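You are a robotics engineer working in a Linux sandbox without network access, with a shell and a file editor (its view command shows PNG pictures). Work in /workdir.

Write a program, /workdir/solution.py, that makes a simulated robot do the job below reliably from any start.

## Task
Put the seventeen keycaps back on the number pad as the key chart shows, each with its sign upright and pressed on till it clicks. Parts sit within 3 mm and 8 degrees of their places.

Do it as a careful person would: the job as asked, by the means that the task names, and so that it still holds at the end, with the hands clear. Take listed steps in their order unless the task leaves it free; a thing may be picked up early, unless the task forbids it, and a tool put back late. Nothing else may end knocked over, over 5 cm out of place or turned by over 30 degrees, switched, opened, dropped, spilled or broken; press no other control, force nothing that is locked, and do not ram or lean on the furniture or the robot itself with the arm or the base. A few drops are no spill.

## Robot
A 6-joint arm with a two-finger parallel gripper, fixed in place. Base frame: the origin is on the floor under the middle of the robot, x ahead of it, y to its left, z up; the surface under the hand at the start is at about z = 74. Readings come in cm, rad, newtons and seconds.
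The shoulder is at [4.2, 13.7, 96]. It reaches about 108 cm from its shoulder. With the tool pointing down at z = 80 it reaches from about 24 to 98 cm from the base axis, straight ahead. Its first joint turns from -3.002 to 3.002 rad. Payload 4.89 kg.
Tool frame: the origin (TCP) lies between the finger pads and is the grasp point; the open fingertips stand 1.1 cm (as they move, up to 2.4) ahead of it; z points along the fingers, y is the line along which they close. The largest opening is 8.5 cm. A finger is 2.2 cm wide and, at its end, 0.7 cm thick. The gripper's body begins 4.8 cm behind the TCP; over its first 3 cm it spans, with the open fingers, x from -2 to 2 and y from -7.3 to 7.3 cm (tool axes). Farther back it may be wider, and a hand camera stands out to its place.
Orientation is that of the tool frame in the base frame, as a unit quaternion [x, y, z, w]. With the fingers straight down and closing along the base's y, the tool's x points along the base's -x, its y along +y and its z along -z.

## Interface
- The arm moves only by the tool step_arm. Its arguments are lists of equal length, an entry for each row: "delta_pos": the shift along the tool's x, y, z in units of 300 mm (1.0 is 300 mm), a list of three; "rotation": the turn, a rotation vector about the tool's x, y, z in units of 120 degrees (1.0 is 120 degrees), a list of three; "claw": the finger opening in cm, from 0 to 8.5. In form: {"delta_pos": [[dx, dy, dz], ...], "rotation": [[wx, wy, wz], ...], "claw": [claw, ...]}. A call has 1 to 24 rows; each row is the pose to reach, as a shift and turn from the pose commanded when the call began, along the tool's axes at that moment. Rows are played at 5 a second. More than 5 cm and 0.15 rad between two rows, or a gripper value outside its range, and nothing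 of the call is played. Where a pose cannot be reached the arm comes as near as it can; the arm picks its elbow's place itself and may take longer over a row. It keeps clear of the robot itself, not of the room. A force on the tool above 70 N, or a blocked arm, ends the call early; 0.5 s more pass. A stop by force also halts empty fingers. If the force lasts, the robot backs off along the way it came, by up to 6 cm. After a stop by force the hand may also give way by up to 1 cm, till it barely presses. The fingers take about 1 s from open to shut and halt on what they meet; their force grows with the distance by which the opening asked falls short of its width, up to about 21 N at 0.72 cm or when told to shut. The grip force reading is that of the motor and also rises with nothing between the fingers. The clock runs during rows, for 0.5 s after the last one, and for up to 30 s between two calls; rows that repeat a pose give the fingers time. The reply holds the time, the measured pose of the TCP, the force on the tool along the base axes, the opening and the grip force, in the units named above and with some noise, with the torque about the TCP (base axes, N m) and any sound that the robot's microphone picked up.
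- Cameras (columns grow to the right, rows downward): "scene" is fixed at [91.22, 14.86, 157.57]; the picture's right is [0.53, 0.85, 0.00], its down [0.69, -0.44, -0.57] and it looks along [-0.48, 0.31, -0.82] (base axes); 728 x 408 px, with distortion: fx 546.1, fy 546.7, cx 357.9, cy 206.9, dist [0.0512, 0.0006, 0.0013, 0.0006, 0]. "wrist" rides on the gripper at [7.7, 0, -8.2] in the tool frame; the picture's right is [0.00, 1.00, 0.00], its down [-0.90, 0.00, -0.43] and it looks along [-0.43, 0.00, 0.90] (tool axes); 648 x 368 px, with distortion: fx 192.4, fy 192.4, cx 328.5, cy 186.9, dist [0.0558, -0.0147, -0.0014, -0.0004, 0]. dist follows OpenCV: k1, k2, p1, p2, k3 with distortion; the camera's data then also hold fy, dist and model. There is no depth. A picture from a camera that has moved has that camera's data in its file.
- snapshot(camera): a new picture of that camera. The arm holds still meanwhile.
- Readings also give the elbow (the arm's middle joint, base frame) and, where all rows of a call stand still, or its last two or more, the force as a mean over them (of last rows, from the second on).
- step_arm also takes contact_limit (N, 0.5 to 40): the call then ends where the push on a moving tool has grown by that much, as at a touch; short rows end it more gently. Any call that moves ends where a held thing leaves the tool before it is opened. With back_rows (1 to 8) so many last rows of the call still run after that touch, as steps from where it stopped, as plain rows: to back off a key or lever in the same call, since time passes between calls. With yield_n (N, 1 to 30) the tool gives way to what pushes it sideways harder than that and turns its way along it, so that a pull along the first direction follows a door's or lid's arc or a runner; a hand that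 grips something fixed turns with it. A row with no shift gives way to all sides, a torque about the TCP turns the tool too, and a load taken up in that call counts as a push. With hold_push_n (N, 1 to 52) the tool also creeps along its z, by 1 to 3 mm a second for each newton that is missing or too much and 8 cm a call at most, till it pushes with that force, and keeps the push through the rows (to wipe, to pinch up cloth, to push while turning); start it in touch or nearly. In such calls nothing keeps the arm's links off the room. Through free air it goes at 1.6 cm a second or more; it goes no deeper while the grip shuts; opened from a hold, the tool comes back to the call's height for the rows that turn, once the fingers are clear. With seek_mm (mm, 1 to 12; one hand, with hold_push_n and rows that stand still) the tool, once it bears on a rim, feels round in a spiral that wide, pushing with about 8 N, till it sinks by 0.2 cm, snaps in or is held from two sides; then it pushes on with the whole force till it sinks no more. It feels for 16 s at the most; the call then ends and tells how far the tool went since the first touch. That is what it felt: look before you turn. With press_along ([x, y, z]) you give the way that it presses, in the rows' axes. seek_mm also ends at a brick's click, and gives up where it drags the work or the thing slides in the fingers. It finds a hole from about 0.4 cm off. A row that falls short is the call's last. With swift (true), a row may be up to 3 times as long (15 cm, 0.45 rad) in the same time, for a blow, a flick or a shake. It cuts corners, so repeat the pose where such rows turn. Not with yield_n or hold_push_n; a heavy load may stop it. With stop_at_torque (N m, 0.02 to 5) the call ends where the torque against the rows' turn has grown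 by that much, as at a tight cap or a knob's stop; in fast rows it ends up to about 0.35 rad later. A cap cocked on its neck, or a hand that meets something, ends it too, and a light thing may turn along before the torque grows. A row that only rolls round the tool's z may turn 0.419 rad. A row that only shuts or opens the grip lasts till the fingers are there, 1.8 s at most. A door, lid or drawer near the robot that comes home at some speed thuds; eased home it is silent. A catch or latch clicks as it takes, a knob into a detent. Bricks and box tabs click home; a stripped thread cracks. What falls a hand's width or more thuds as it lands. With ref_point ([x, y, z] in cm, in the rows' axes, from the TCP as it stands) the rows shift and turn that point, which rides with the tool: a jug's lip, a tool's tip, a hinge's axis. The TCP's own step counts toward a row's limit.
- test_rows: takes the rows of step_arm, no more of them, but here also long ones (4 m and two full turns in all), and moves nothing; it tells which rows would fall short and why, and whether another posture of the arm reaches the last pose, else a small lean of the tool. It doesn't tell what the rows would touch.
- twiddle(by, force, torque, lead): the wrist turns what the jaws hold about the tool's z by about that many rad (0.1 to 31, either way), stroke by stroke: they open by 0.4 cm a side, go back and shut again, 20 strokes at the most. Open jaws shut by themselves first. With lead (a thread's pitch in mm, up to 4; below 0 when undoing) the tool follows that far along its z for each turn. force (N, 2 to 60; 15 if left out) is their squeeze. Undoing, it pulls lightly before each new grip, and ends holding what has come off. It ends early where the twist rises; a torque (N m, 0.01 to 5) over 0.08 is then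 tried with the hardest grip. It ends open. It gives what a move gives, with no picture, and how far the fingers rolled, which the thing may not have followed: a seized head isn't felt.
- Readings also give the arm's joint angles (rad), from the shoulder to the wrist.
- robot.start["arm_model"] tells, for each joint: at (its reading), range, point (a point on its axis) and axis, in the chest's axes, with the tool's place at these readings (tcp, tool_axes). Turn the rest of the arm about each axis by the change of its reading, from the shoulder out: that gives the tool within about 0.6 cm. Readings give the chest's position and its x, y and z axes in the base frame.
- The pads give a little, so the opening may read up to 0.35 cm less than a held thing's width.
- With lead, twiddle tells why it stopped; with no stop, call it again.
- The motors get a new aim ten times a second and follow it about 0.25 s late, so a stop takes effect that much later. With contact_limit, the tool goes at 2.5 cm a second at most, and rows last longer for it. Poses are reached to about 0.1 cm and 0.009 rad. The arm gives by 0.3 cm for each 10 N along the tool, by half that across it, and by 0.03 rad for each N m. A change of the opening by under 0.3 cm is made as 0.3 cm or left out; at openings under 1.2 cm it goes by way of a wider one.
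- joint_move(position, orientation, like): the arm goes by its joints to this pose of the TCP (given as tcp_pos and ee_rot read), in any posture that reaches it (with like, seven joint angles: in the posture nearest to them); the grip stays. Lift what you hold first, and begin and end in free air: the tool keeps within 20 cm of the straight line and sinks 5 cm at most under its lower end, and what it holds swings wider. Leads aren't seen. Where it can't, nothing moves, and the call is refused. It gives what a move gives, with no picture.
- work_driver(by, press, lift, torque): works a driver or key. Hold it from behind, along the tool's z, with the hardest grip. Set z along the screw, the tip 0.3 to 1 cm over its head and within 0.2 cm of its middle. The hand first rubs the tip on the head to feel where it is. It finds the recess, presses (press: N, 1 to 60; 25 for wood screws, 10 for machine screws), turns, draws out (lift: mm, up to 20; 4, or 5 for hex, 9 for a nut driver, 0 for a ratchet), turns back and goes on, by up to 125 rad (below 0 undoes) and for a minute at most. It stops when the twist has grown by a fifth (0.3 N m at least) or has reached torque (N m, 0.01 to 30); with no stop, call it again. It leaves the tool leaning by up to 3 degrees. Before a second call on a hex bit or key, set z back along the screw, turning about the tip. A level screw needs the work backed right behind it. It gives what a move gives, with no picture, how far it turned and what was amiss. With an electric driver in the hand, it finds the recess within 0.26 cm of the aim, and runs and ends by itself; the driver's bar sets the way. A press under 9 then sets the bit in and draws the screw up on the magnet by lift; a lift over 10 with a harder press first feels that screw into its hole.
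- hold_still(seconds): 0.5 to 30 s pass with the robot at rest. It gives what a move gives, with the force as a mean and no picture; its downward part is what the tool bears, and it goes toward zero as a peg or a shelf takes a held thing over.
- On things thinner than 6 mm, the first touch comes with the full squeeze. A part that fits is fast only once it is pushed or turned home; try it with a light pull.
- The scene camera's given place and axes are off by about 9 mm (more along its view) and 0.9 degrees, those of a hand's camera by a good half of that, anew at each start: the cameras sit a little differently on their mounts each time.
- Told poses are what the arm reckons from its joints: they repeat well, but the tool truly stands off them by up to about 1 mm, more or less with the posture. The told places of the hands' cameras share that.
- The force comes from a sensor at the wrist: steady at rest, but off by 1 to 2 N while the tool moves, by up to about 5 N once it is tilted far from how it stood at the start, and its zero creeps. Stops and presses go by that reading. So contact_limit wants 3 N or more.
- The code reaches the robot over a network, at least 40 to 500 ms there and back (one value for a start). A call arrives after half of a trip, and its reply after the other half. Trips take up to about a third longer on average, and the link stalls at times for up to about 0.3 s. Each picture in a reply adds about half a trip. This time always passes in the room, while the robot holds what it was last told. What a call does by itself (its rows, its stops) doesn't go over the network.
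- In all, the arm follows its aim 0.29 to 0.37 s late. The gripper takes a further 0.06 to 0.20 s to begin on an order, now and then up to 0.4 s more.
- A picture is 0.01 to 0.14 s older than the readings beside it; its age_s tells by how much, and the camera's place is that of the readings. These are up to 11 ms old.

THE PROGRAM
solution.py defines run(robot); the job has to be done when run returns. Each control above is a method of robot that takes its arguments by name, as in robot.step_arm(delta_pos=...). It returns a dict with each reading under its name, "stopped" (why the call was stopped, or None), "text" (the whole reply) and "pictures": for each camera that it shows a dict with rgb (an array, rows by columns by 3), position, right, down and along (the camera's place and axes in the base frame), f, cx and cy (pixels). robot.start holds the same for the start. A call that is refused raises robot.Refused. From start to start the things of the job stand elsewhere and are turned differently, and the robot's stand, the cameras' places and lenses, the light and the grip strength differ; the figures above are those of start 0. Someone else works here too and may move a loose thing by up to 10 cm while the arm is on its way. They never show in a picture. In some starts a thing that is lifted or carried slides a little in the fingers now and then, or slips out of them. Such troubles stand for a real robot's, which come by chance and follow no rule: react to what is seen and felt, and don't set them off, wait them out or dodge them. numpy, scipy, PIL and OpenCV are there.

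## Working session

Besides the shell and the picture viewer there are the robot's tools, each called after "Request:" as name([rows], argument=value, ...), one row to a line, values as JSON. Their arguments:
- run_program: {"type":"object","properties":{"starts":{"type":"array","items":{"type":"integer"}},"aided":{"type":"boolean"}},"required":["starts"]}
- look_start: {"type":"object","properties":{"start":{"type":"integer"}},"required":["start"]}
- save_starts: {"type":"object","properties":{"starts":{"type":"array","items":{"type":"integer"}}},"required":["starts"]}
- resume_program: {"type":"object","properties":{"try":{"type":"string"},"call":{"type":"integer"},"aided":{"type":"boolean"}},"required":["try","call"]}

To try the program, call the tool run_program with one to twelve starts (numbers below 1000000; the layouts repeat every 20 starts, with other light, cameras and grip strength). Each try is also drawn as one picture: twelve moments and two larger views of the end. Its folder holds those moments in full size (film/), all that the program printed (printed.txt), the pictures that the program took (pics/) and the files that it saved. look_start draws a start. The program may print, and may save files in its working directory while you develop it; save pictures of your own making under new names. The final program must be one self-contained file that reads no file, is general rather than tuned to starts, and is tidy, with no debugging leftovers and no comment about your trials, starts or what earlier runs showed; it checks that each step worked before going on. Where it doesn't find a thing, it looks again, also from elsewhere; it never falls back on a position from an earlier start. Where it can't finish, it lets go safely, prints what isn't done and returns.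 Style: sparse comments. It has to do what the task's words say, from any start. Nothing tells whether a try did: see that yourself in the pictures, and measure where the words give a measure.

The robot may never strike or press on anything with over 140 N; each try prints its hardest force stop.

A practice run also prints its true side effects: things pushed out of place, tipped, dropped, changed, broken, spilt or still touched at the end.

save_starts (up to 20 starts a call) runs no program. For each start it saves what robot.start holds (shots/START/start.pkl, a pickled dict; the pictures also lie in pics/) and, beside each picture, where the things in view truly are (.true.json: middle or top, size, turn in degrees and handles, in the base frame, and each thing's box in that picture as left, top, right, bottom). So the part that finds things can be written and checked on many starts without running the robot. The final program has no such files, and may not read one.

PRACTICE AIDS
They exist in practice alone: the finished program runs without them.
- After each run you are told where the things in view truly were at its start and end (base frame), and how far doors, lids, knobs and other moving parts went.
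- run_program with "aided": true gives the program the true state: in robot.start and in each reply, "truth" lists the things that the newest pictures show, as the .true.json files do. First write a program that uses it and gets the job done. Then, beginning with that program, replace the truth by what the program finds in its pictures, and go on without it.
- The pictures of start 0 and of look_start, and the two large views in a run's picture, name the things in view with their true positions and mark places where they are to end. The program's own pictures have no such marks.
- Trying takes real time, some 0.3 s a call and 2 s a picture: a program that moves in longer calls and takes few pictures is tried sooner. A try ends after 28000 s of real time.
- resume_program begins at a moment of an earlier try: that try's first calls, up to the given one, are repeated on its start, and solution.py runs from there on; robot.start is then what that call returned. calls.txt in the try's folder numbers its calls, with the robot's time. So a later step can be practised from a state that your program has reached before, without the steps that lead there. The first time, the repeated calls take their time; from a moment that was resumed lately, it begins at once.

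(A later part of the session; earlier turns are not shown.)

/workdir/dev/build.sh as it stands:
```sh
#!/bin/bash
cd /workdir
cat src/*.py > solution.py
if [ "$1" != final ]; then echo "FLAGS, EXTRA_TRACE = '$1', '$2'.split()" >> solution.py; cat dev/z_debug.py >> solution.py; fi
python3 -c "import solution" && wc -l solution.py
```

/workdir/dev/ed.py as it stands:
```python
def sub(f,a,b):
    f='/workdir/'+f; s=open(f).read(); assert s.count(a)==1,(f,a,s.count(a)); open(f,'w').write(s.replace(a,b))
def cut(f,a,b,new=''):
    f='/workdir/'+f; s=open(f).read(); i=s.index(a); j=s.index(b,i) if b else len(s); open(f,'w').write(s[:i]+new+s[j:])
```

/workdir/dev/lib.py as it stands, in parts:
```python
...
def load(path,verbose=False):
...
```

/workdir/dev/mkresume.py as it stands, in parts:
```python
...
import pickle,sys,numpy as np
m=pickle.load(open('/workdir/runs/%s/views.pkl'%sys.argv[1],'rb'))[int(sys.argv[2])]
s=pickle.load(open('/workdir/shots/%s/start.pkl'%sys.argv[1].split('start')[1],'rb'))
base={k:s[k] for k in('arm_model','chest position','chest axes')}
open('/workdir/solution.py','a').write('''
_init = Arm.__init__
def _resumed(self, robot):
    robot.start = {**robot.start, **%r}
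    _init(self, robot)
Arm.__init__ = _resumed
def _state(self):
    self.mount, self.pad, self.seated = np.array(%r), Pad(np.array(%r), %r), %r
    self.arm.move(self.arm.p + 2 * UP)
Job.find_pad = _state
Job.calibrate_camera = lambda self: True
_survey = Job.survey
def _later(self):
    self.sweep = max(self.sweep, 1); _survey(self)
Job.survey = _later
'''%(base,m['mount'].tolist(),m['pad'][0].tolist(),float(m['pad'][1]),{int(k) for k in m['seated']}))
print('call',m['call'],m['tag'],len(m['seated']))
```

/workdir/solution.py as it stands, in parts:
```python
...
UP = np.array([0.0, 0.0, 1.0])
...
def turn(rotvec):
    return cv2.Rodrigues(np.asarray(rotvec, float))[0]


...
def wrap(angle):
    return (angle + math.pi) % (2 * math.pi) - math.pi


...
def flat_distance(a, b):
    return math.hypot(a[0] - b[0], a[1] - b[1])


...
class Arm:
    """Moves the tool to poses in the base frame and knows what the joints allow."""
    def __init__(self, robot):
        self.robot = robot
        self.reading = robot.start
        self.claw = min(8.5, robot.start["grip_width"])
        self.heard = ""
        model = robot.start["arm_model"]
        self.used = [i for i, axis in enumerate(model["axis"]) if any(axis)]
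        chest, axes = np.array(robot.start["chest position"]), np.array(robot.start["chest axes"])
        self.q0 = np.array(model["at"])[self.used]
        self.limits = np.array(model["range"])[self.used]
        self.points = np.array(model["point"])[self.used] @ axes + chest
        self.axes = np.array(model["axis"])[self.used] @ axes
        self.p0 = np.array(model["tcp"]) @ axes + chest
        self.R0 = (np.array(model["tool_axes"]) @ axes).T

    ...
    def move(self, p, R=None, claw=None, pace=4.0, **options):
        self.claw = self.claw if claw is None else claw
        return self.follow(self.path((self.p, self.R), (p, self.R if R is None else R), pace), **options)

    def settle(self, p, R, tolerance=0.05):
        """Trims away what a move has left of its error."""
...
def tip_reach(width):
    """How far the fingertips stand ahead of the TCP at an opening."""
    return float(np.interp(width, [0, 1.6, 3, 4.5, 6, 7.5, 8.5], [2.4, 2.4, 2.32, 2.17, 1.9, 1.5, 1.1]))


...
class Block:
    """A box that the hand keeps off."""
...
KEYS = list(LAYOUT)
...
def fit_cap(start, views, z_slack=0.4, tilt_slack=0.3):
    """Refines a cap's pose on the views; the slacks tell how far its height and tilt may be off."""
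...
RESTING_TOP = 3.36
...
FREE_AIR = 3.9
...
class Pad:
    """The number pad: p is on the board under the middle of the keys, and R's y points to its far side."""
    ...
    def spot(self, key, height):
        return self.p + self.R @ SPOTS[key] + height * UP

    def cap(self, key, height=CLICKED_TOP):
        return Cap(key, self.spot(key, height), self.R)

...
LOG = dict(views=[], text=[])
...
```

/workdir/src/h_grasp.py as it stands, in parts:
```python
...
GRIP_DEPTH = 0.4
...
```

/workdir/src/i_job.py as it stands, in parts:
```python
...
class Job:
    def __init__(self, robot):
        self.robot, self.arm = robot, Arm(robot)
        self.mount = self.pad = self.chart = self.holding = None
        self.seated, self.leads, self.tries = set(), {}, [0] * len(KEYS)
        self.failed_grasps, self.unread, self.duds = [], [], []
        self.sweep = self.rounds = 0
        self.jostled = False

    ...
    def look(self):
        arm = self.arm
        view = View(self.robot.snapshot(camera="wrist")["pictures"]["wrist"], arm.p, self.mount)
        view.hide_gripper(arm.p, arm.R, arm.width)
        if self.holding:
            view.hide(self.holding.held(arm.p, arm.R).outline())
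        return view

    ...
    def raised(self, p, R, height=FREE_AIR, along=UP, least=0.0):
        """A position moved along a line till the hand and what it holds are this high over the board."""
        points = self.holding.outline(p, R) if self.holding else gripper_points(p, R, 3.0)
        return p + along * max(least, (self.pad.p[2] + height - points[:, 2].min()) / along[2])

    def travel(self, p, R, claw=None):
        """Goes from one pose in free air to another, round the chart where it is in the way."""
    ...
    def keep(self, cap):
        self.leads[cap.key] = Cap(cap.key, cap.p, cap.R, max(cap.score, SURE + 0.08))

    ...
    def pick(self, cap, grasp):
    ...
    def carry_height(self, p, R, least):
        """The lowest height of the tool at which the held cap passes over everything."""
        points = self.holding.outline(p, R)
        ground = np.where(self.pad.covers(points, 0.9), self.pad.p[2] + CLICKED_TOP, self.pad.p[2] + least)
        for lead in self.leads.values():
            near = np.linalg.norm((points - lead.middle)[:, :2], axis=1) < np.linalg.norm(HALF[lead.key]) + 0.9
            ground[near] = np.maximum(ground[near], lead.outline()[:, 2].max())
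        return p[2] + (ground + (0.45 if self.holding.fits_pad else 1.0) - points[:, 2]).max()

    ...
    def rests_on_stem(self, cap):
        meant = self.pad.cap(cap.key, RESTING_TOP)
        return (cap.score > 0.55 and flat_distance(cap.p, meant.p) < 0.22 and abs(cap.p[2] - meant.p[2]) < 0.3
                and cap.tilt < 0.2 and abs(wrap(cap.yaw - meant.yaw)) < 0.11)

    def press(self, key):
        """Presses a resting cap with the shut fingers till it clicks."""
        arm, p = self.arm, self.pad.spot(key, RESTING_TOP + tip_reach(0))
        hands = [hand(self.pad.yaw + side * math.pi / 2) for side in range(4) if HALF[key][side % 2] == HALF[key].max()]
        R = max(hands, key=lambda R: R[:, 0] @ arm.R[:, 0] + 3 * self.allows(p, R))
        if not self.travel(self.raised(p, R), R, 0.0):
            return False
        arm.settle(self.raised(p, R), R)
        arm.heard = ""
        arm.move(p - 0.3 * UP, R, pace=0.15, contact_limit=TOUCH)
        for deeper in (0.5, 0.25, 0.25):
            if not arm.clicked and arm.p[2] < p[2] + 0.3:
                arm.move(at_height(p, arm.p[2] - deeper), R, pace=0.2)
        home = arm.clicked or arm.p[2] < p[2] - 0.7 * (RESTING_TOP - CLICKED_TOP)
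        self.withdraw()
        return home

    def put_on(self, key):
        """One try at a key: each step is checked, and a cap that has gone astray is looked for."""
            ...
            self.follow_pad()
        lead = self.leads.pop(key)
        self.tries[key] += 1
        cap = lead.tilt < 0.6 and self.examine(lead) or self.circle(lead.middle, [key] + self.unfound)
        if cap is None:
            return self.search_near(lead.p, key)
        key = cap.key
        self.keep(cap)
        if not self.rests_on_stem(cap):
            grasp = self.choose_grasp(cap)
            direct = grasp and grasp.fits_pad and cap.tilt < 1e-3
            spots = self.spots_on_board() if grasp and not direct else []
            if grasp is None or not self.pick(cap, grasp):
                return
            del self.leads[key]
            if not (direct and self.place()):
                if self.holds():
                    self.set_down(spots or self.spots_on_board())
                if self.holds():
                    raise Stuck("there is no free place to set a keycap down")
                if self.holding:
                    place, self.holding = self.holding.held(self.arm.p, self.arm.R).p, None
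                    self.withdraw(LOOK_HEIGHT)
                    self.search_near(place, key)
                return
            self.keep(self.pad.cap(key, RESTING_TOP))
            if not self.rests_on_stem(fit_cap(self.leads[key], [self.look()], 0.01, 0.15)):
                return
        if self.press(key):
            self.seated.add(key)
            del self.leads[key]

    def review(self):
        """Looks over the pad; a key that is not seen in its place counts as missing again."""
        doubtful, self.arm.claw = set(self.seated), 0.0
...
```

```bash
cd /workdir && ls shots | tr '\n' ' '; cat > dev/mkpress.py <<'EOF'
# usage: mkpress.py RUN VIEW_INDEX KEY -> appends a harness that does put_on(KEY) from that moment
import pickle,sys,numpy as np
m=pickle.load(open('/workdir/runs/%s/views.pkl'%sys.argv[1],'rb'))[int(sys.argv[2])]
s=pickle.load(open('/workdir/shots/%s/start.pkl'%sys.argv[1].split('start')[1],'rb'))
base={k:s[k] for k in('arm_model','chest position','chest axes')}
open('/workdir/solution.py','a').write('''
_init = Arm.__init__
def _resumed(self, robot):
    robot.start = {**robot.start, **%r}
    _init(self, robot)
Arm.__init__ = _resumed
def _work(self):
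    self.mount, self.pad, self.seated = np.array(%r), Pad(np.array(%r), %r), %r
    self.chart = Block(self.pad.p + self.pad.R @ [0, 19.5, 0], self.pad.R @ turn([1.05, 0, 0]), [24, 28, 0.5])
    key = KEYS.index(%r)
    self.keep(self.pad.cap(key, RESTING_TOP)); self.tries[key] = 1
    self.arm.move(self.arm.p + 1 * UP)
    for _ in range(4):
        if key in self.leads: self.put_on(key)
    print('\\n'.join(l[:150] for l in LOG['text'] if not l.strip().startswith(('read_cap', 'choose', 'v'))))
    self.seated = set(range(17)) - ({key} - self.seated)
Job.work = _work
'''%(base,m['mount'].tolist(),m['pad'][0].tolist(),float(m['pad'][1]),{int(k) for k in m['seated']},sys.argv[3]))
print('call',m['call'],m['tag'],len(m['seated']))
EOF
python3 - <<'EOF'
exec(open('/workdir/dev/ed.py').read())
sub('src/i_job.py','''        return p[2] + (ground + (0.45 if self.holding.fits_pad else 1.0) - points[:, 2]).max()''','''        return p[2] + (ground + self.holding.bite + 0.35 - points[:, 2]).max()''')
sub('src/i_job.py','''"""The lowest height of the tool at which the held cap passes over everything."""''','''"""The lowest height of the tool at which the held cap passes over everything, and could fall clear of the fingers."""''')
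sub('src/i_job.py','''    def press(self, key):
        """Presses a resting cap with the shut fingers till it clicks."""
        arm, p = self.arm, self.pad.spot(key, RESTING_TOP + tip_reach(0))
''','''    def hangs_on_stem(self, cap):
        """Whether a cap has its stem in its socket, even if it sits askew."""
        meant = self.pad.cap(cap.key, RESTING_TOP)
        return (cap.score > 0.55 and flat_distance(cap.middle, meant.p) < 0.27 and abs(cap.p[2] - meant.p[2]) < 0.35
                and cap.tilt < 0.6 and abs(wrap(cap.yaw - meant.yaw)) < 0.11)

    def press(self, cap):
        """Presses a cap on its stem with the shut fingers, which level it, till it clicks."""
        arm, key = self.arm, cap.key
        p = self.pad.spot(key, RESTING_TOP + tip_reach(0))
''')
sub('src/i_job.py','''        if not self.travel(self.raised(p, R), R, 0.0):
            return False
        arm.settle(self.raised(p, R), R)
''','''        above = self.raised(p, R, FREE_AIR + 2 * cap.tilt)
        if not self.travel(above, R, 0.0):
            return False
        arm.settle(above, R)
''')
sub('src/i_job.py','''        if not self.rests_on_stem(cap):
            grasp = self''','''        if not (self.rests_on_stem(cap) or self.hangs_on_stem(cap)):
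            grasp = self''')
sub('src/i_job.py','''            if not self.rests_on_stem(fit_cap(self.leads[key], [self.look()], 0.01, 0.15)):
                return
        if self.press(key):''','''            cap = fit_cap(self.leads[key], [self.look()], 0.01, 0.15)
            if not self.rests_on_stem(cap):
                return
        if self.press(cap):''')
EOF
dev/build.sh dev && python3 dev/mkpress.py 019_start203 114 /
```

```text
0 1 10 11 111 12 13 14 15 16 17 18 19 2 201 203 27 3 4 5 6 7 8 9 1679 solution.py
call 591 ['put_on', 'examine'] 15
```

Request:
resume_program(try="019_start203", call=591, aided=true)

```text
start 203: the program ran to its end; ended at 1116 s after 13 calls; force stops 0; side effects: none; picture: runs/021_start203/film.png
truly, at the start (base frame, cm): lock keycap middle [42.9, 50.4, 74.8], turned -88.0 degrees; slash keycap middle [29.7, 42.8, 74.6], turned -40.0 degrees; star keycap middle [74.4, 55.7, 74.6], turned 180.0 degrees; minus keycap middle [59.2, 60.0, 75.1], turned -6.0 degrees; seven keycap middle [30.0, 56.2, 75.1], turned 61.0 degrees; eight keycap middle [42.0, 69.2, 75.1], turned 137.0 degrees; nine keycap middle [62.3, 68.6, 75.1], turned -176.0 degrees; four keycap middle [75.1, 44.5, 74.6], turned -113.0 degrees; five keycap middle [35.8, 54.8, 75.1], turned -2.0 degrees; six keycap middle [56.1, 50.9, 75.0], turned 161.0 degrees; one keycap middle [61.5, 50.5, 74.9], turned 134.0 degrees; two keycap middle [38.0, 50.7, 74.9], turned 151.0 degrees; three keycap middle [34.4, 59.4, 75.1], turned 142.0 degrees; plus keycap middle [43.2, 74.3, 75.1], turned 103.0 degrees; enter keycap middle [66.0, 64.1, 75.1], turned -129.0 degrees; zero keycap middle [64.5, 74.0, 75.1], turned -86.0 degrees
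truly, at the end (base frame, cm): lock keycap middle [47.2, 64.6, 77.2], turned -1.0 degrees; slash keycap middle [49.1, 64.6, 77.2], turned -1.0 degrees; star keycap middle [51.0, 64.6, 77.2], turned -2.0 degrees; minus keycap middle [52.9, 64.6, 77.2], turned 2.0 degrees; seven keycap middle [47.2, 62.7, 77.2], turned -1.0 degrees; eight keycap middle [49.1, 62.7, 77.2], turned 0.0 degrees; nine keycap middle [51.0, 62.7, 77.2], turned 0.0 degrees; four keycap middle [75.1, 44.5, 74.6], turned -113.0 degrees; five keycap middle [49.1, 60.8, 77.2], turned 0.0 degrees; six keycap middle [51.0, 60.8, 77.2], turned 0.0 degrees; one keycap middle [47.2, 58.9, 77.2], turned 0.0 degrees; two keycap middle [49.1, 58.9, 77.2], turned 0.0 degrees; three keycap middle [51.0, 58.9, 77.2], turned 0.0 degrees; plus keycap middle [52.9, 61.8, 77.2], turned -1.0 degrees; enter keycap middle [52.9, 57.9, 77.2], turned 0.0 degrees; zero keycap middle [48.1, 57.0, 77.2], turned 0.0 degrees
put_on  1
  examine  </ [49.11 64.57 77.81] tilt 0 yaw -0.1 s 0.88/0>
  examine-> </ [48.88 64.41 77.82] tilt 22 yaw 1.3 s 0.92/2>
  press  </ [48.88 64.41 77.82] tilt 22 yaw 1.3 s 0.92/2>
    c6 t1104 [49.08 64.55 81.39] F [-0.2, 0.2, 0.1] w 0.0 
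    c7 t1105 [49.08 64.56 81.4 ] F [-0.2, 0.1, -0.1] w 0.0 
    c8 t1108 [49.09 64.57 80.22] F [-0.5, 0.0, 1.0] w 0.0 stopped in row 11: the force on the tool changed by as much 
    c9 t1109 [49.11 64.57 80.11] F [-1.8, -2.0, 7.5] w 0.0  heard: snap
    c10 t1110 [49.11 64.57 80.26] F [0.2, 0.2, -0.5] w 0.0 
    c11 t1112 [49.12 64.57 80.65] F [-0.1, 0.1, -0.5] w 0.0 
  press-> True
All seventeen keycaps are on the pad and pressed home.
dev: t 1116 real 21 calls 13 pics 2 {'put_on': 1, 'pick': 0, 'set_down': 0, 'search_near': 0, 'circle': 0, 'follow_pad': 0, 'survey': 0} drops 0 slips 0
```

```bash
cd /workdir && cat > dev/mkpress.py <<'EOF'
# usage: mkpress.py RUN:VIEW:KEY ... -> appends a harness that does put_on(KEY) from these moments
import pickle,sys,numpy as np
cases=[]
for a in sys.argv[1:]:
    run,v,key=a.split(':')
    m=pickle.load(open('/workdir/runs/%s/views.pkl'%run,'rb'))[int(v)]
    s=pickle.load(open('/workdir/shots/%s/start.pkl'%run.split('start')[1],'rb'))
    cases.append((m['p'].tolist(),{k:s[k] for k in('arm_model','chest position','chest axes')},m['mount'].tolist(),m['pad'][0].tolist(),float(m['pad'][1]),{int(k) for k in m['seated']},key))
    print(run,'call',m['call'])
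open('/workdir/solution.py','a').write('''
_CASES = %r
_init = Arm.__init__
def _resumed(self, robot):
    LOG['case'] = min(_CASES, key=lambda c: np.linalg.norm(np.array(c[0]) - robot.start['tcp_pos']))
    robot.start = {**robot.start, **LOG['case'][1]}
    _init(self, robot)
Arm.__init__ = _resumed
def _work(self):
    _, _, mount, p, yaw, seated, key = LOG['case']
    self.mount, self.pad, self.seated = np.array(mount), Pad(np.array(p), yaw), seated
    self.chart = Block(self.pad.p + self.pad.R @ [0, 19.5, 0], self.pad.R @ turn([1.05, 0, 0]), [24, 28, 0.5])
    key = KEYS.index(key)
    self.keep(self.pad.cap(key, RESTING_TOP)); self.tries[key] = 1
    self.arm.move(self.arm.p + 1 * UP)
    for _ in range(4):
        if key in self.leads: self.put_on(key)
    print('\\n'.join(l[:110].replace('stopped in row', 'stop').replace('the force on the tool', '') for l in LOG['text'] if not l.strip().startswith(('read_cap', 'choose', 'v', 'examine '))))
    self.seated = set(range(17)) - ({key} - self.seated)
Job.work = _work
'''%(cases,))
EOF
dev/build.sh dev && python3 dev/mkpress.py 019_start201:64:9 018_start111:94:4 013_start17:132:- 013_start17:86:6 013_start3:164:Enter 014_start15:178:-
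```

```text
1679 solution.py
019_start201 call 299
018_start111 call 505
013_start17 call 566
013_start17 call 340
013_start3 call 752
014_start15 call 669
```

Request:
resume_program(try="019_start201", call=299, aided=true)

```text
start 201: the program ran to its end; ended at 590 s after 12 calls; force stops 0; side effects: none; picture: runs/022_start201/film.png
truly, at the start (base frame, cm): lock keycap middle [60.7, 46.4, 75.1], turned -136.0 degrees; slash keycap middle [26.4, 40.6, 74.6], turned -10.0 degrees; star keycap middle [66.7, 47.6, 75.1], turned -101.0 degrees; minus keycap middle [43.6, 47.0, 75.1], turned -101.0 degrees; seven keycap middle [23.9, 53.8, 75.1], turned 170.0 degrees; eight keycap middle [56.3, 68.2, 75.1], turned -71.0 degrees; nine keycap middle [62.2, 57.6, 75.1], turned -81.0 degrees; four keycap middle [71.1, 56.1, 74.6], turned -164.0 degrees; five keycap middle [29.3, 53.6, 75.1], turned 36.0 degrees; six keycap middle [62.3, 53.4, 75.1], turned 176.0 degrees; one keycap middle [58.6, 52.5, 75.1], turned 84.0 degrees; two keycap middle [32.1, 47.0, 75.1], turned 156.0 degrees; three keycap middle [52.4, 53.7, 75.1], turned 73.0 degrees; plus keycap middle [31.2, 67.3, 75.1], turned 125.0 degrees; enter keycap middle [62.2, 67.3, 75.1], turned -107.0 degrees; zero keycap middle [34.2, 59.8, 75.1], turned 23.0 degrees
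truly, at the end (base frame, cm): lock keycap middle [60.7, 46.4, 75.1], turned -136.0 degrees; slash keycap middle [26.4, 40.6, 74.6], turned -10.0 degrees; star keycap middle [66.7, 47.6, 75.1], turned -101.0 degrees; minus keycap middle [47.9, 59.6, 77.2], turned 0.0 degrees; seven keycap middle [23.9, 53.8, 75.1], turned 170.0 degrees; eight keycap middle [44.1, 57.7, 77.2], turned 0.0 degrees; nine keycap middle [46.0, 57.7, 77.2], turned 1.0 degrees; four keycap middle [71.1, 56.1, 74.6], turned -164.0 degrees; five keycap middle [44.1, 55.8, 77.2], turned 0.0 degrees; six keycap middle [62.3, 53.4, 75.1], turned 176.0 degrees; one keycap middle [42.2, 53.9, 77.2], turned 1.0 degrees; two keycap middle [44.1, 53.9, 77.2], turned 0.0 degrees; three keycap middle [46.0, 53.9, 77.2], turned 0.0 degrees; plus keycap middle [31.2, 67.3, 75.1], turned 125.0 degrees; enter keycap middle [62.2, 67.3, 75.1], turned -107.0 degrees; zero keycap middle [43.1, 52.0, 77.2], turned 0.0 degrees
put_on  6
  examine-> <9 [46.09 57.41 77.94] tilt 25 yaw 0.5 s 0.95/2>
  press  <9 [46.09 57.41 77.94] tilt 25 yaw 0.5 s 0.95/2>
    c6 t579 [45.98 57.69 81.53] F [0.3, 0.6, 0.6] w 0.0 
    c7 t582 [46.03 57.69 80.27] F [-0.2, 0.3, 2.0] w 0.0 stop 12:  changed by a
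    c8 t584 [46.05 57.74 80.15] F [-1.6, -0.8, 9.9] w 0.0  heard: snap
    c9 t585 [46.03 57.7  80.28] F [-0.2, 0.5, 0.7] w 0.0 
    c10 t586 [46.06 57.7  80.72] F [-0.3, 0.2, 0.1] w 0.0 
  press-> True
All seventeen keycaps are on the pad and pressed home.
dev: t 590 real 15 calls 12 pics 2 {'put_on': 1, 'pick': 0, 'set_down': 0, 'search_near': 0, 'circle': 0, 'follow_pad': 0, 'survey': 0} drops 0 slips 0
```

Request:
resume_program(try="013_start17", call=566, aided=true)

```text
start 17: the program ran to its end; ended at 1228 s after 57 calls; force stops 0; side effects: none; picture: runs/023_start17/film.png
truly, at the start (base frame, cm): lock keycap middle [42.2, 45.9, 75.0], turned 29.0 degrees; slash keycap middle [35.2, 36.8, 74.6], turned 62.0 degrees; star keycap middle [75.0, 52.4, 75.1], turned 176.0 degrees; minus keycap middle [68.2, 48.2, 75.1], turned -134.0 degrees; seven keycap middle [25.7, 46.0, 74.6], turned 164.0 degrees; eight keycap middle [68.8, 70.6, 74.9], turned 0.0 degrees; nine keycap middle [75.7, 70.7, 75.0], turned -125.0 degrees; four keycap middle [80.9, 52.3, 74.6], turned 94.0 degrees; five keycap middle [47.5, 53.8, 75.1], turned -83.0 degrees; six keycap middle [56.6, 46.4, 75.1], turned 33.0 degrees; one keycap middle [63.1, 45.0, 74.6], turned 158.0 degrees; two keycap middle [49.3, 45.0, 74.6], turned -42.0 degrees; three keycap middle [40.3, 55.2, 75.1], turned -111.0 degrees; plus keycap middle [70.7, 58.1, 75.1], turned 91.0 degrees; enter keycap middle [69.9, 65.9, 75.1], turned -75.0 degrees; zero keycap middle [52.1, 65.8, 75.1], turned -84.0 degrees
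truly, at the end (base frame, cm): lock keycap middle [42.2, 45.9, 75.0], turned 29.0 degrees; slash keycap middle [35.2, 36.8, 74.6], turned 62.0 degrees; star keycap middle [75.0, 52.4, 75.1], turned 176.0 degrees; minus keycap middle [58.1, 59.6, 77.2], turned 1.0 degrees; seven keycap middle [25.7, 46.0, 74.6], turned 164.0 degrees; eight keycap middle [68.8, 70.7, 74.9], turned 0.0 degrees; nine keycap middle [75.7, 70.7, 74.9], turned -124.0 degrees; four keycap middle [80.9, 52.3, 74.6], turned 94.0 degrees; five keycap middle [64.2, 58.1, 75.3], turned 42.0 degrees; six keycap middle [46.4, 53.8, 75.1], turned -6.0 degrees; one keycap middle [52.4, 53.9, 77.2], turned 0.0 degrees; two keycap middle [54.3, 53.9, 77.2], turned -1.0 degrees; three keycap middle [56.2, 53.9, 77.2], turned -1.0 degrees; plus keycap middle [70.7, 58.1, 75.1], turned 91.0 degrees; enter keycap middle [69.9, 65.9, 75.1], turned -75.0 degrees; zero keycap middle [53.3, 52.0, 77.2], turned 0.0 degrees
1 78.  ] tilt 32 yaw -10.8 s 0.97/2>
  pick  <- [57.81 59.21 78.  ] tilt 32 yaw -10.8 s 0.97/2> <G - w 2.35 lean -0.65 bite 0.75 shift 0.0 land [-0
    c15 t1149 [59.16 57.27 82.03] F [-3.4, 0.4, 0.8] w 2.41 
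    c16 t1150 [58.62 58.36 79.9 ] F [-2.7, 0.3, 1.1] w 2.41 
    c17 t1152 [58.61 58.24 79.86] F [-2.2, 1.3, 2.8] w 2.38 
    c18 t1153 [58.68 58.35 79.82] F [-3.3, 1.2, 3.2] w 2.38 
    c19 t1154 [58.6  58.3  79.81] F [-1.1, 1.2, 2.7] w 2.38 
    c20 t1156 [58.6  58.31 79.7 ] F [-3.5, 0.2, 0.7] w 1.76 
  pick-> True
  set_down  [[64.12 52.73 74.61] [46.62 58.98 74.61] [41.62 50.98 74.61]]
    carry-> True <-  [48.21 58.9  77.27]
put_on  3
  follow_pad 
  follow_pad-> True
  examine-> <- [46.64 59.03 75.73] tilt 0 yaw -6.8 s 0.93/0>
  pick  <- [46.64 59.03 75.73] tilt 0 yaw -6.8 s 0.93/0> <G - w 2.80 lean 0.00 bite 0.40 shift 0.0 land [0.000
    c34 t1191 [46.72 59.08 80.8 ] F [-1.0, -0.1, 0.8] w 2.81 
    c35 t1194 [46.58 59.03 77.76] F [-1.3, -0.6, 1.6] w 2.81 
    c36 t1194 [46.62 58.99 77.7 ] F [-0.6, -0.3, 1.0] w 2.81 
    c37 t1196 [46.65 58.98 77.78] F [-0.7, -0.6, 0.8] w 2.81 
    c38 t1197 [46.68 59.08 77.69] F [-0.9, -0.8, 1.2] w 2.81 
    c39 t1199 [46.67 59.07 77.7 ] F [-0.7, -0.5, 1.4] w 1.66 
  pick-> True
  place 
    carry-> True <-  [58.18 59.57 80.29]
    pad_stays-> True <-  v9
    c43 t1208 [58.12 59.55 81.33] F [-0.8, -0.3, 1.6] w 1.66 
    c44 t1209 [58.25 59.62 81.34] F [-0.9, -0.5, 1.7] w 1.66 
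    c45 t1210 [58.15 59.54 81.35] F [-0.5, -0.1, 1.4] w 1.66 
    c46 t1212 [58.17 59.6  80.27] F [-0.7, -0.7, 1.2] w 1.66 
    c47 t1214 [58.17 59.59 80.27] F [-0.9, -0.8, 1.3] w 2.41 
    c48 t1215 [58.19 59.59 80.87] F [-0.6, -0.8, 1.3] w 2.41 
  place-> True
  fit_cap-> <- [58.18 59.6  77.97] tilt 2 yaw -0.1 s 0.93/1> <- <- [58.18 59.57 77.97] tilt 0 yaw -0.2 s 0.88/
  press  <- [58.18 59.6  77.97] tilt 2 yaw -0.1 s 0.93/1>
    c50 t1216 [58.18 59.6  80.86] F [-0.5, -0.8, 0.7] w 0.0 
    c51 t1218 [58.15 59.56 80.91] F [-0.3, -0.5, 0.9] w 0.0 
    c52 t1220 [58.24 59.52 80.37] F [-1.2, 0.1, 2.1] w 0.0 stop 7:  changed by 
    c53 t1221 [58.23 59.54 80.26] F [-0.8, -2.5, 9.2] w 0.0  heard: snap
    c54 t1222 [58.15 59.58 80.45] F [-0.6, -1.0, 1.1] w 0.0 
    c55 t1223 [58.25 59.54 80.88] F [-0.6, -0.3, 0.4] w 0.0 
  press-> True
All seventeen keycaps are on the pad and pressed home.
dev: t 1228 real 92 calls 57 pics 11 {'put_on': 3, 'pick': 2, 'set_down': 1, 'search_near': 0, 'circle': 0, 'follow_pad': 1, 'survey': 0} drops 0 slips 0
```

Request:
resume_program(try="013_start3", call=752, aided=true)

```text
start 3: the program ran to its end; ended at 1714 s after 12 calls; force stops 0; side effects: none; picture: runs/024_start3/film.png
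truly, at the start (base frame, cm): lock keycap middle [42.9, 50.4, 74.8], turned -88.0 degrees; slash keycap middle [29.7, 42.8, 74.6], turned -40.0 degrees; star keycap middle [74.4, 55.7, 74.6], turned 180.0 degrees; minus keycap middle [59.2, 60.0, 75.1], turned -6.0 degrees; seven keycap middle [30.0, 56.2, 75.1], turned 61.0 degrees; eight keycap middle [42.0, 69.2, 75.1], turned 137.0 degrees; nine keycap middle [62.3, 68.6, 75.1], turned -176.0 degrees; four keycap middle [75.1, 44.5, 74.6], turned -113.0 degrees; five keycap middle [35.8, 54.8, 75.1], turned -2.0 degrees; six keycap middle [56.1, 50.9, 75.0], turned 161.0 degrees; one keycap middle [61.5, 50.5, 74.9], turned 134.0 degrees; two keycap middle [38.0, 50.7, 74.9], turned 151.0 degrees; three keycap middle [34.4, 59.4, 75.1], turned 142.0 degrees; plus keycap middle [43.2, 74.3, 75.1], turned 103.0 degrees; enter keycap middle [66.0, 64.1, 75.1], turned -129.0 degrees; zero keycap middle [64.5, 74.0, 75.1], turned -86.0 degrees
truly, at the end (base frame, cm): lock keycap middle [47.3, 64.6, 77.2], turned 1.0 degrees; slash keycap middle [29.7, 42.8, 74.6], turned -40.0 degrees; star keycap middle [74.4, 55.7, 74.6], turned 180.0 degrees; minus keycap middle [53.0, 64.7, 77.2], turned 1.0 degrees; seven keycap middle [30.0, 56.2, 75.1], turned 61.0 degrees; eight keycap middle [49.2, 62.7, 77.2], turned 1.0 degrees; nine keycap middle [51.1, 62.8, 77.2], turned 1.0 degrees; four keycap middle [75.1, 44.5, 74.6], turned -113.0 degrees; five keycap middle [49.2, 60.8, 77.2], turned 0.0 degrees; six keycap middle [51.1, 60.9, 77.2], turned 1.0 degrees; one keycap middle [47.3, 58.9, 77.2], turned 1.0 degrees; two keycap middle [49.2, 58.9, 77.2], turned 1.0 degrees; three keycap middle [51.1, 58.9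, 77.2], turned -1.0 degrees; plus keycap middle [53.0, 61.8, 77.2], turned 1.0 degrees; enter keycap middle [53.1, 58.0, 77.2], turned 2.0 degrees; zero keycap middle [64.5, 74.0, 75.1], turned -86.0 degrees
put_on  14
  examine-> <Enter [52.73 57.79 77.98] tilt 19 yaw 0.4 s 0.90/2>
  press  <Enter [52.73 57.79 77.98] tilt 19 yaw 0.4 s 0.90/2>
    c6 t1701 [52.84 57.94 81.3 ] F [0.4, -0.2, -0.3] w 0.0 
    c7 t1704 [52.89 57.98 80.19] F [0.8, -0.4, 1.1] w 0.0 stop 11:  changed by 
    c8 t1706 [52.91 57.97 80.05] F [-1.3, -2.1, 9.0] w 0.0  heard: snap
    c9 t1708 [52.84 57.9  80.24] F [0.2, -1.0, 0.2] w 0.0 
    c10 t1709 [52.91 57.98 80.67] F [0.3, -1.1, -0.3] w 0.0 
  press-> True
All seventeen keycaps are on the pad and pressed home.
dev: t 1714 real 27 calls 12 pics 2 {'put_on': 1, 'pick': 0, 'set_down': 0, 'search_near': 0, 'circle': 0, 'follow_pad': 0, 'survey': 0} drops 0 slips 0
```

Request:
resume_program(try="014_start15", call=669, aided=true)

```text
start 15: the program ran to its end; ended at 1477 s after 11 calls; force stops 0; side effects: none; picture: runs/025_start15/film.png
truly, at the start (base frame, cm): lock keycap middle [70.0, -5.8, 75.1], turned -93.0 degrees; slash keycap middle [67.4, 9.8, 74.6], turned 119.0 degrees; star keycap middle [75.0, -43.4, 74.6], turned -20.0 degrees; minus keycap middle [70.3, -35.7, 75.1], turned -127.0 degrees; seven keycap middle [62.1, 3.4, 74.6], turned -54.0 degrees; eight keycap middle [79.8, -12.1, 75.1], turned -32.0 degrees; nine keycap middle [83.8, -6.1, 75.1], turned -59.0 degrees; four keycap middle [68.7, -46.4, 74.6], turned 104.0 degrees; five keycap middle [60.6, -9.4, 74.9], turned 57.0 degrees; six keycap middle [62.6, -22.6, 75.1], turned -79.0 degrees; one keycap middle [59.9, -33.5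, 74.6], turned 28.0 degrees; two keycap middle [63.1, -37.4, 75.1], turned 93.0 degrees; three keycap middle [61.4, -13.7, 75.1], turned 22.0 degrees; plus keycap middle [78.5, -6.2, 75.1], turned -81.0 degrees; enter keycap middle [80.4, -34.5, 75.1], turned -31.0 degrees; zero keycap middle [76.2, -34.3, 75.1], turned 82.0 degrees
truly, at the end (base frame, cm): lock keycap middle [74.6, -17.1, 77.2], turned -90.0 degrees; slash keycap middle [67.4, 9.8, 74.6], turned 119.0 degrees; star keycap middle [75.0, -43.4, 74.6], turned -20.0 degrees; minus keycap middle [74.6, -22.9, 77.2], turned -90.0 degrees; seven keycap middle [62.1, 3.4, 74.6], turned -54.0 degrees; eight keycap middle [72.7, -19.1, 77.2], turned -90.0 degrees; nine keycap middle [83.8, -6.1, 75.1], turned -59.0 degrees; four keycap middle [68.7, -46.4, 74.6], turned 104.0 degrees; five keycap middle [70.8, -19.1, 77.2], turned -90.0 degrees; six keycap middle [70.8, -21.0, 77.2], turned -91.0 degrees; one keycap middle [59.9, -33.5, 74.6], turned 28.0 degrees; two keycap middle [63.1, -37.4, 75.1], turned 93.0 degrees; three keycap middle [68.9, -21.0, 77.2], turned -90.0 degrees; plus keycap middle [78.5, -6.2, 75.1], turned -81.0 degrees; enter keycap middle [80.4, -34.5, 75.1], turned -31.0 degrees; zero keycap middle [67.0, -18.1, 77.2], turned -90.0 degrees
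put_on  3
  examine-> <- [ 74.3  -22.66  77.84] tilt 25 yaw -86.8 s 0.94/2>
  press  <- [ 74.3  -22.66  77.84] tilt 25 yaw -86.8 s 0.94/2>
    c6 t1468 [ 74.59 -22.92  81.53] F [0.8, -0.7, 0.4] w 0.0 
    c7 t1469 [ 74.67 -22.81  81.56] F [0.7, -1.0, 0.7] w 0.0 
    c8 t1472 [ 74.68 -22.81  80.18] F [0.6, -0.6, 0.7] w 0.0 stop 12:  changed 
    c9 t1473 [ 74.68 -22.8   80.75] F [0.6, -1.0, 0.1] w 0.0 
  press-> True
All seventeen keycaps are on the pad and pressed home.
dev: t 1477 real 20 calls 11 pics 2 {'put_on': 1, 'pick': 0, 'set_down': 0, 'search_near': 0, 'circle': 0, 'follow_pad': 0, 'survey': 0} drops 0 slips 0
```

```bash
cd /workdir && grep -c "press-> True" runs/01[2-9]_start*/trace.txt | awk -F: '{s+=$2} END {print "ok",s}'; grep -B9 -A6 "press-> False" runs/01[2-9]_start*/trace.txt | cut -c6-170 | head -60; grep "heard" runs/025_start15/trace.txt | cut -c1-200; python3 - <<'EOF'
import glob,re
n=0
for f in sorted(glob.glob('/workdir/runs/01[2-9]_start*/trace.txt')):
    L=open(f).read().split('\n')
    for i,l in enumerate(L):
        if l.startswith('  press '):
            j=next(k for k in range(i,len(L)) if L[k].startswith('  press->') or k==len(L)-1)
            if 'True' in L[j] and not any('heard' in x for x in L[i:j]): print(f[14:28],i,l)
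EOF
```

```text
ok 822
    c8 t1472 [ 74.68 -22.81  80.18] F [0.6, -0.6, 0.7] w 0.0 stopped in row 12: the force on the tool changed by as much  heard: snap
014_start7/tra 1153   press  9
014_start7/tra 1220   press  12
```

```bash
cd /workdir && python3 - <<'EOF'
exec(open('/workdir/dev/ed.py').read())
sub('src/i_job.py','''        return p[2] + (ground + self.holding.bite + 0.35 - points[:, 2]).max()''','''        fall = max(self.holding.bite, GRIP_DEPTH) + tip_reach(0) - tip_reach(self.holding.width) + 0.2
        return p[2] + (ground + fall - points[:, 2]).max()''')
sub('src/i_job.py','''    def hangs_on_stem(self, cap):
        """Whether a cap has its stem in its socket, even if it sits askew."""
        meant = self.pad.cap(cap.key, RESTING_TOP)
        return (cap.score > 0.55 and flat_distance(cap.middle, meant.p) < 0.27 and abs(cap.p[2] - meant.p[2]) < 0.35
                and cap.tilt < 0.6 and abs(wrap(cap.yaw - meant.yaw)) < 0.11)
''','''    def hangs_on_stem(self, cap, slack):
        """Whether a cap is near enough to its place for a press to level it."""
        meant = self.pad.cap(cap.key, RESTING_TOP)
        off = flat_distance(cap.middle, meant.p) / 0.27, abs(cap.p[2] - meant.p[2]) / 0.35, abs(wrap(cap.yaw - meant.yaw)) / 0.11
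        return cap.score > 0.55 and cap.tilt < 0.65 and max(off) < slack
''')
sub('src/i_job.py','''"""Presses a cap on its stem with the shut fingers, which level it, till it clicks."""''','''"""Presses a cap on with the shut fingers till it clicks."""''')
sub('src/i_job.py','''        if not (self.rests_on_stem(cap) or self.hangs_on_stem(cap)):
''','''        # Where a press has failed the cap is grasped next, and the other way round.
        slack = self.slack.pop(key, 1.0)
        if not (self.rests_on_stem(cap) or self.hangs_on_stem(cap, slack)):
''')
sub('src/i_job.py','''            if grasp is None or not self.pick(cap, grasp):
                return
''','''            if grasp is None or not self.pick(cap, grasp):
                self.slack[key] = 2.5
                return
''')
sub('src/i_job.py','''            self.seated.add(key)
            del self.leads[key]
''','''            self.seated.add(key)
            del self.leads[key]
        else:
            self.slack[key] = 0.0
''')
sub('src/i_job.py','''        self.seated, self.leads, self.tries = set(), {}, [0] * len(KEYS)
''','''        self.seated, self.leads, self.slack, self.tries = set(), {}, {}, [0] * len(KEYS)
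''')
EOF
sed -n '/def hangs_on_stem/,/def review/p' src/i_job.py
```

```text
    def hangs_on_stem(self, cap, slack):
        """Whether a cap is near enough to its place for a press to level it."""
        meant = self.pad.cap(cap.key, RESTING_TOP)
        off = flat_distance(cap.middle, meant.p) / 0.27, abs(cap.p[2] - meant.p[2]) / 0.35, abs(wrap(cap.yaw - meant.yaw)) / 0.11
        return cap.score > 0.55 and cap.tilt < 0.65 and max(off) < slack

    def press(self, cap):
        """Presses a cap on with the shut fingers till it clicks."""
        arm, key = self.arm, cap.key
        p = self.pad.spot(key, RESTING_TOP + tip_reach(0))
        hands = [hand(self.pad.yaw + side * math.pi / 2) for side in range(4) if HALF[key][side % 2] == HALF[key].max()]
        R = max(hands, key=lambda R: R[:, 0] @ arm.R[:, 0] + 3 * self.allows(p, R))
        above = self.raised(p, R, FREE_AIR + 2 * cap.tilt)
        if not self.travel(above, R, 0.0):
            return False
        arm.settle(above, R)
        arm.heard = ""
        arm.move(p - 0.3 * UP, R, pace=0.15, contact_limit=TOUCH)
        for deeper in (0.5, 0.25, 0.25):
            if not arm.clicked and arm.p[2] < p[2] + 0.3:
                arm.move(at_height(p, arm.p[2] - deeper), R, pace=0.2)
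        home = arm.clicked or arm.p[2] < p[2] - 0.7 * (RESTING_TOP - CLICKED_TOP)
        self.withdraw()
        return home

    def put_on(self, key):
        """One try at a key: each step is checked, and a cap that has gone astray is looked for."""
        if self.jostled:
            self.arm.claw = 0.0
            self.follow_pad()
        lead = self.leads.pop(key)
        self.tries[key] += 1
        cap = lead.tilt < 0.6 and self.examine(lead) or self.circle(lead.middle, [key] + self.unfound)
        if cap is None:
            return self.search_near(lead.p, key)
        key = cap.key
        self.keep(cap)
        # Where a press has failed the cap is grasped next, and the other way round.
        slack = self.slack.pop(key, 1.0)
        if not (self.rests_on_stem(cap) or self.hangs_on_stem(cap, slack)):
            grasp = self.choose_grasp(cap)
            direct = grasp and grasp.fits_pad and cap.tilt < 1e-3
            spots = self.spots_on_board() if grasp and not direct else []
            if grasp is None or not self.pick(cap, grasp):
                self.slack[key] = 2.5
                return
            del self.leads[key]
            if not (direct and self.place()):
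                if self.holds():
                    self.set_down(spots or self.spots_on_board())
                if self.holds():
                    raise Stuck("there is no free place to set a keycap down")
                if self.holding:
                    place, self.holding = self.holding.held(self.arm.p, self.arm.R).p, None
                    self.withdraw(LOOK_HEIGHT)
                    self.search_near(place, key)
                return
            self.keep(self.pad.cap(key, RESTING_TOP))
            cap = fit_cap(self.leads[key], [self.look()], 0.01, 0.15)
            if not self.rests_on_stem(cap):
                return
        if self.press(cap):
            self.seated.add(key)
            del self.leads[key]
        else:
            self.slack[key] = 0.0

    def review(self):
```

```bash
cd /workdir && python3 - <<'EOF'
exec(open('/workdir/dev/ed.py').read())
sub('src/i_job.py','''home = arm.clicked or arm.p[2] < p[2]''','''home = arm.clicked or self.rests_on_stem(cap) and arm.p[2] < p[2]''')
EOF
dev/build.sh dev
```

```text
1685 solution.py
```

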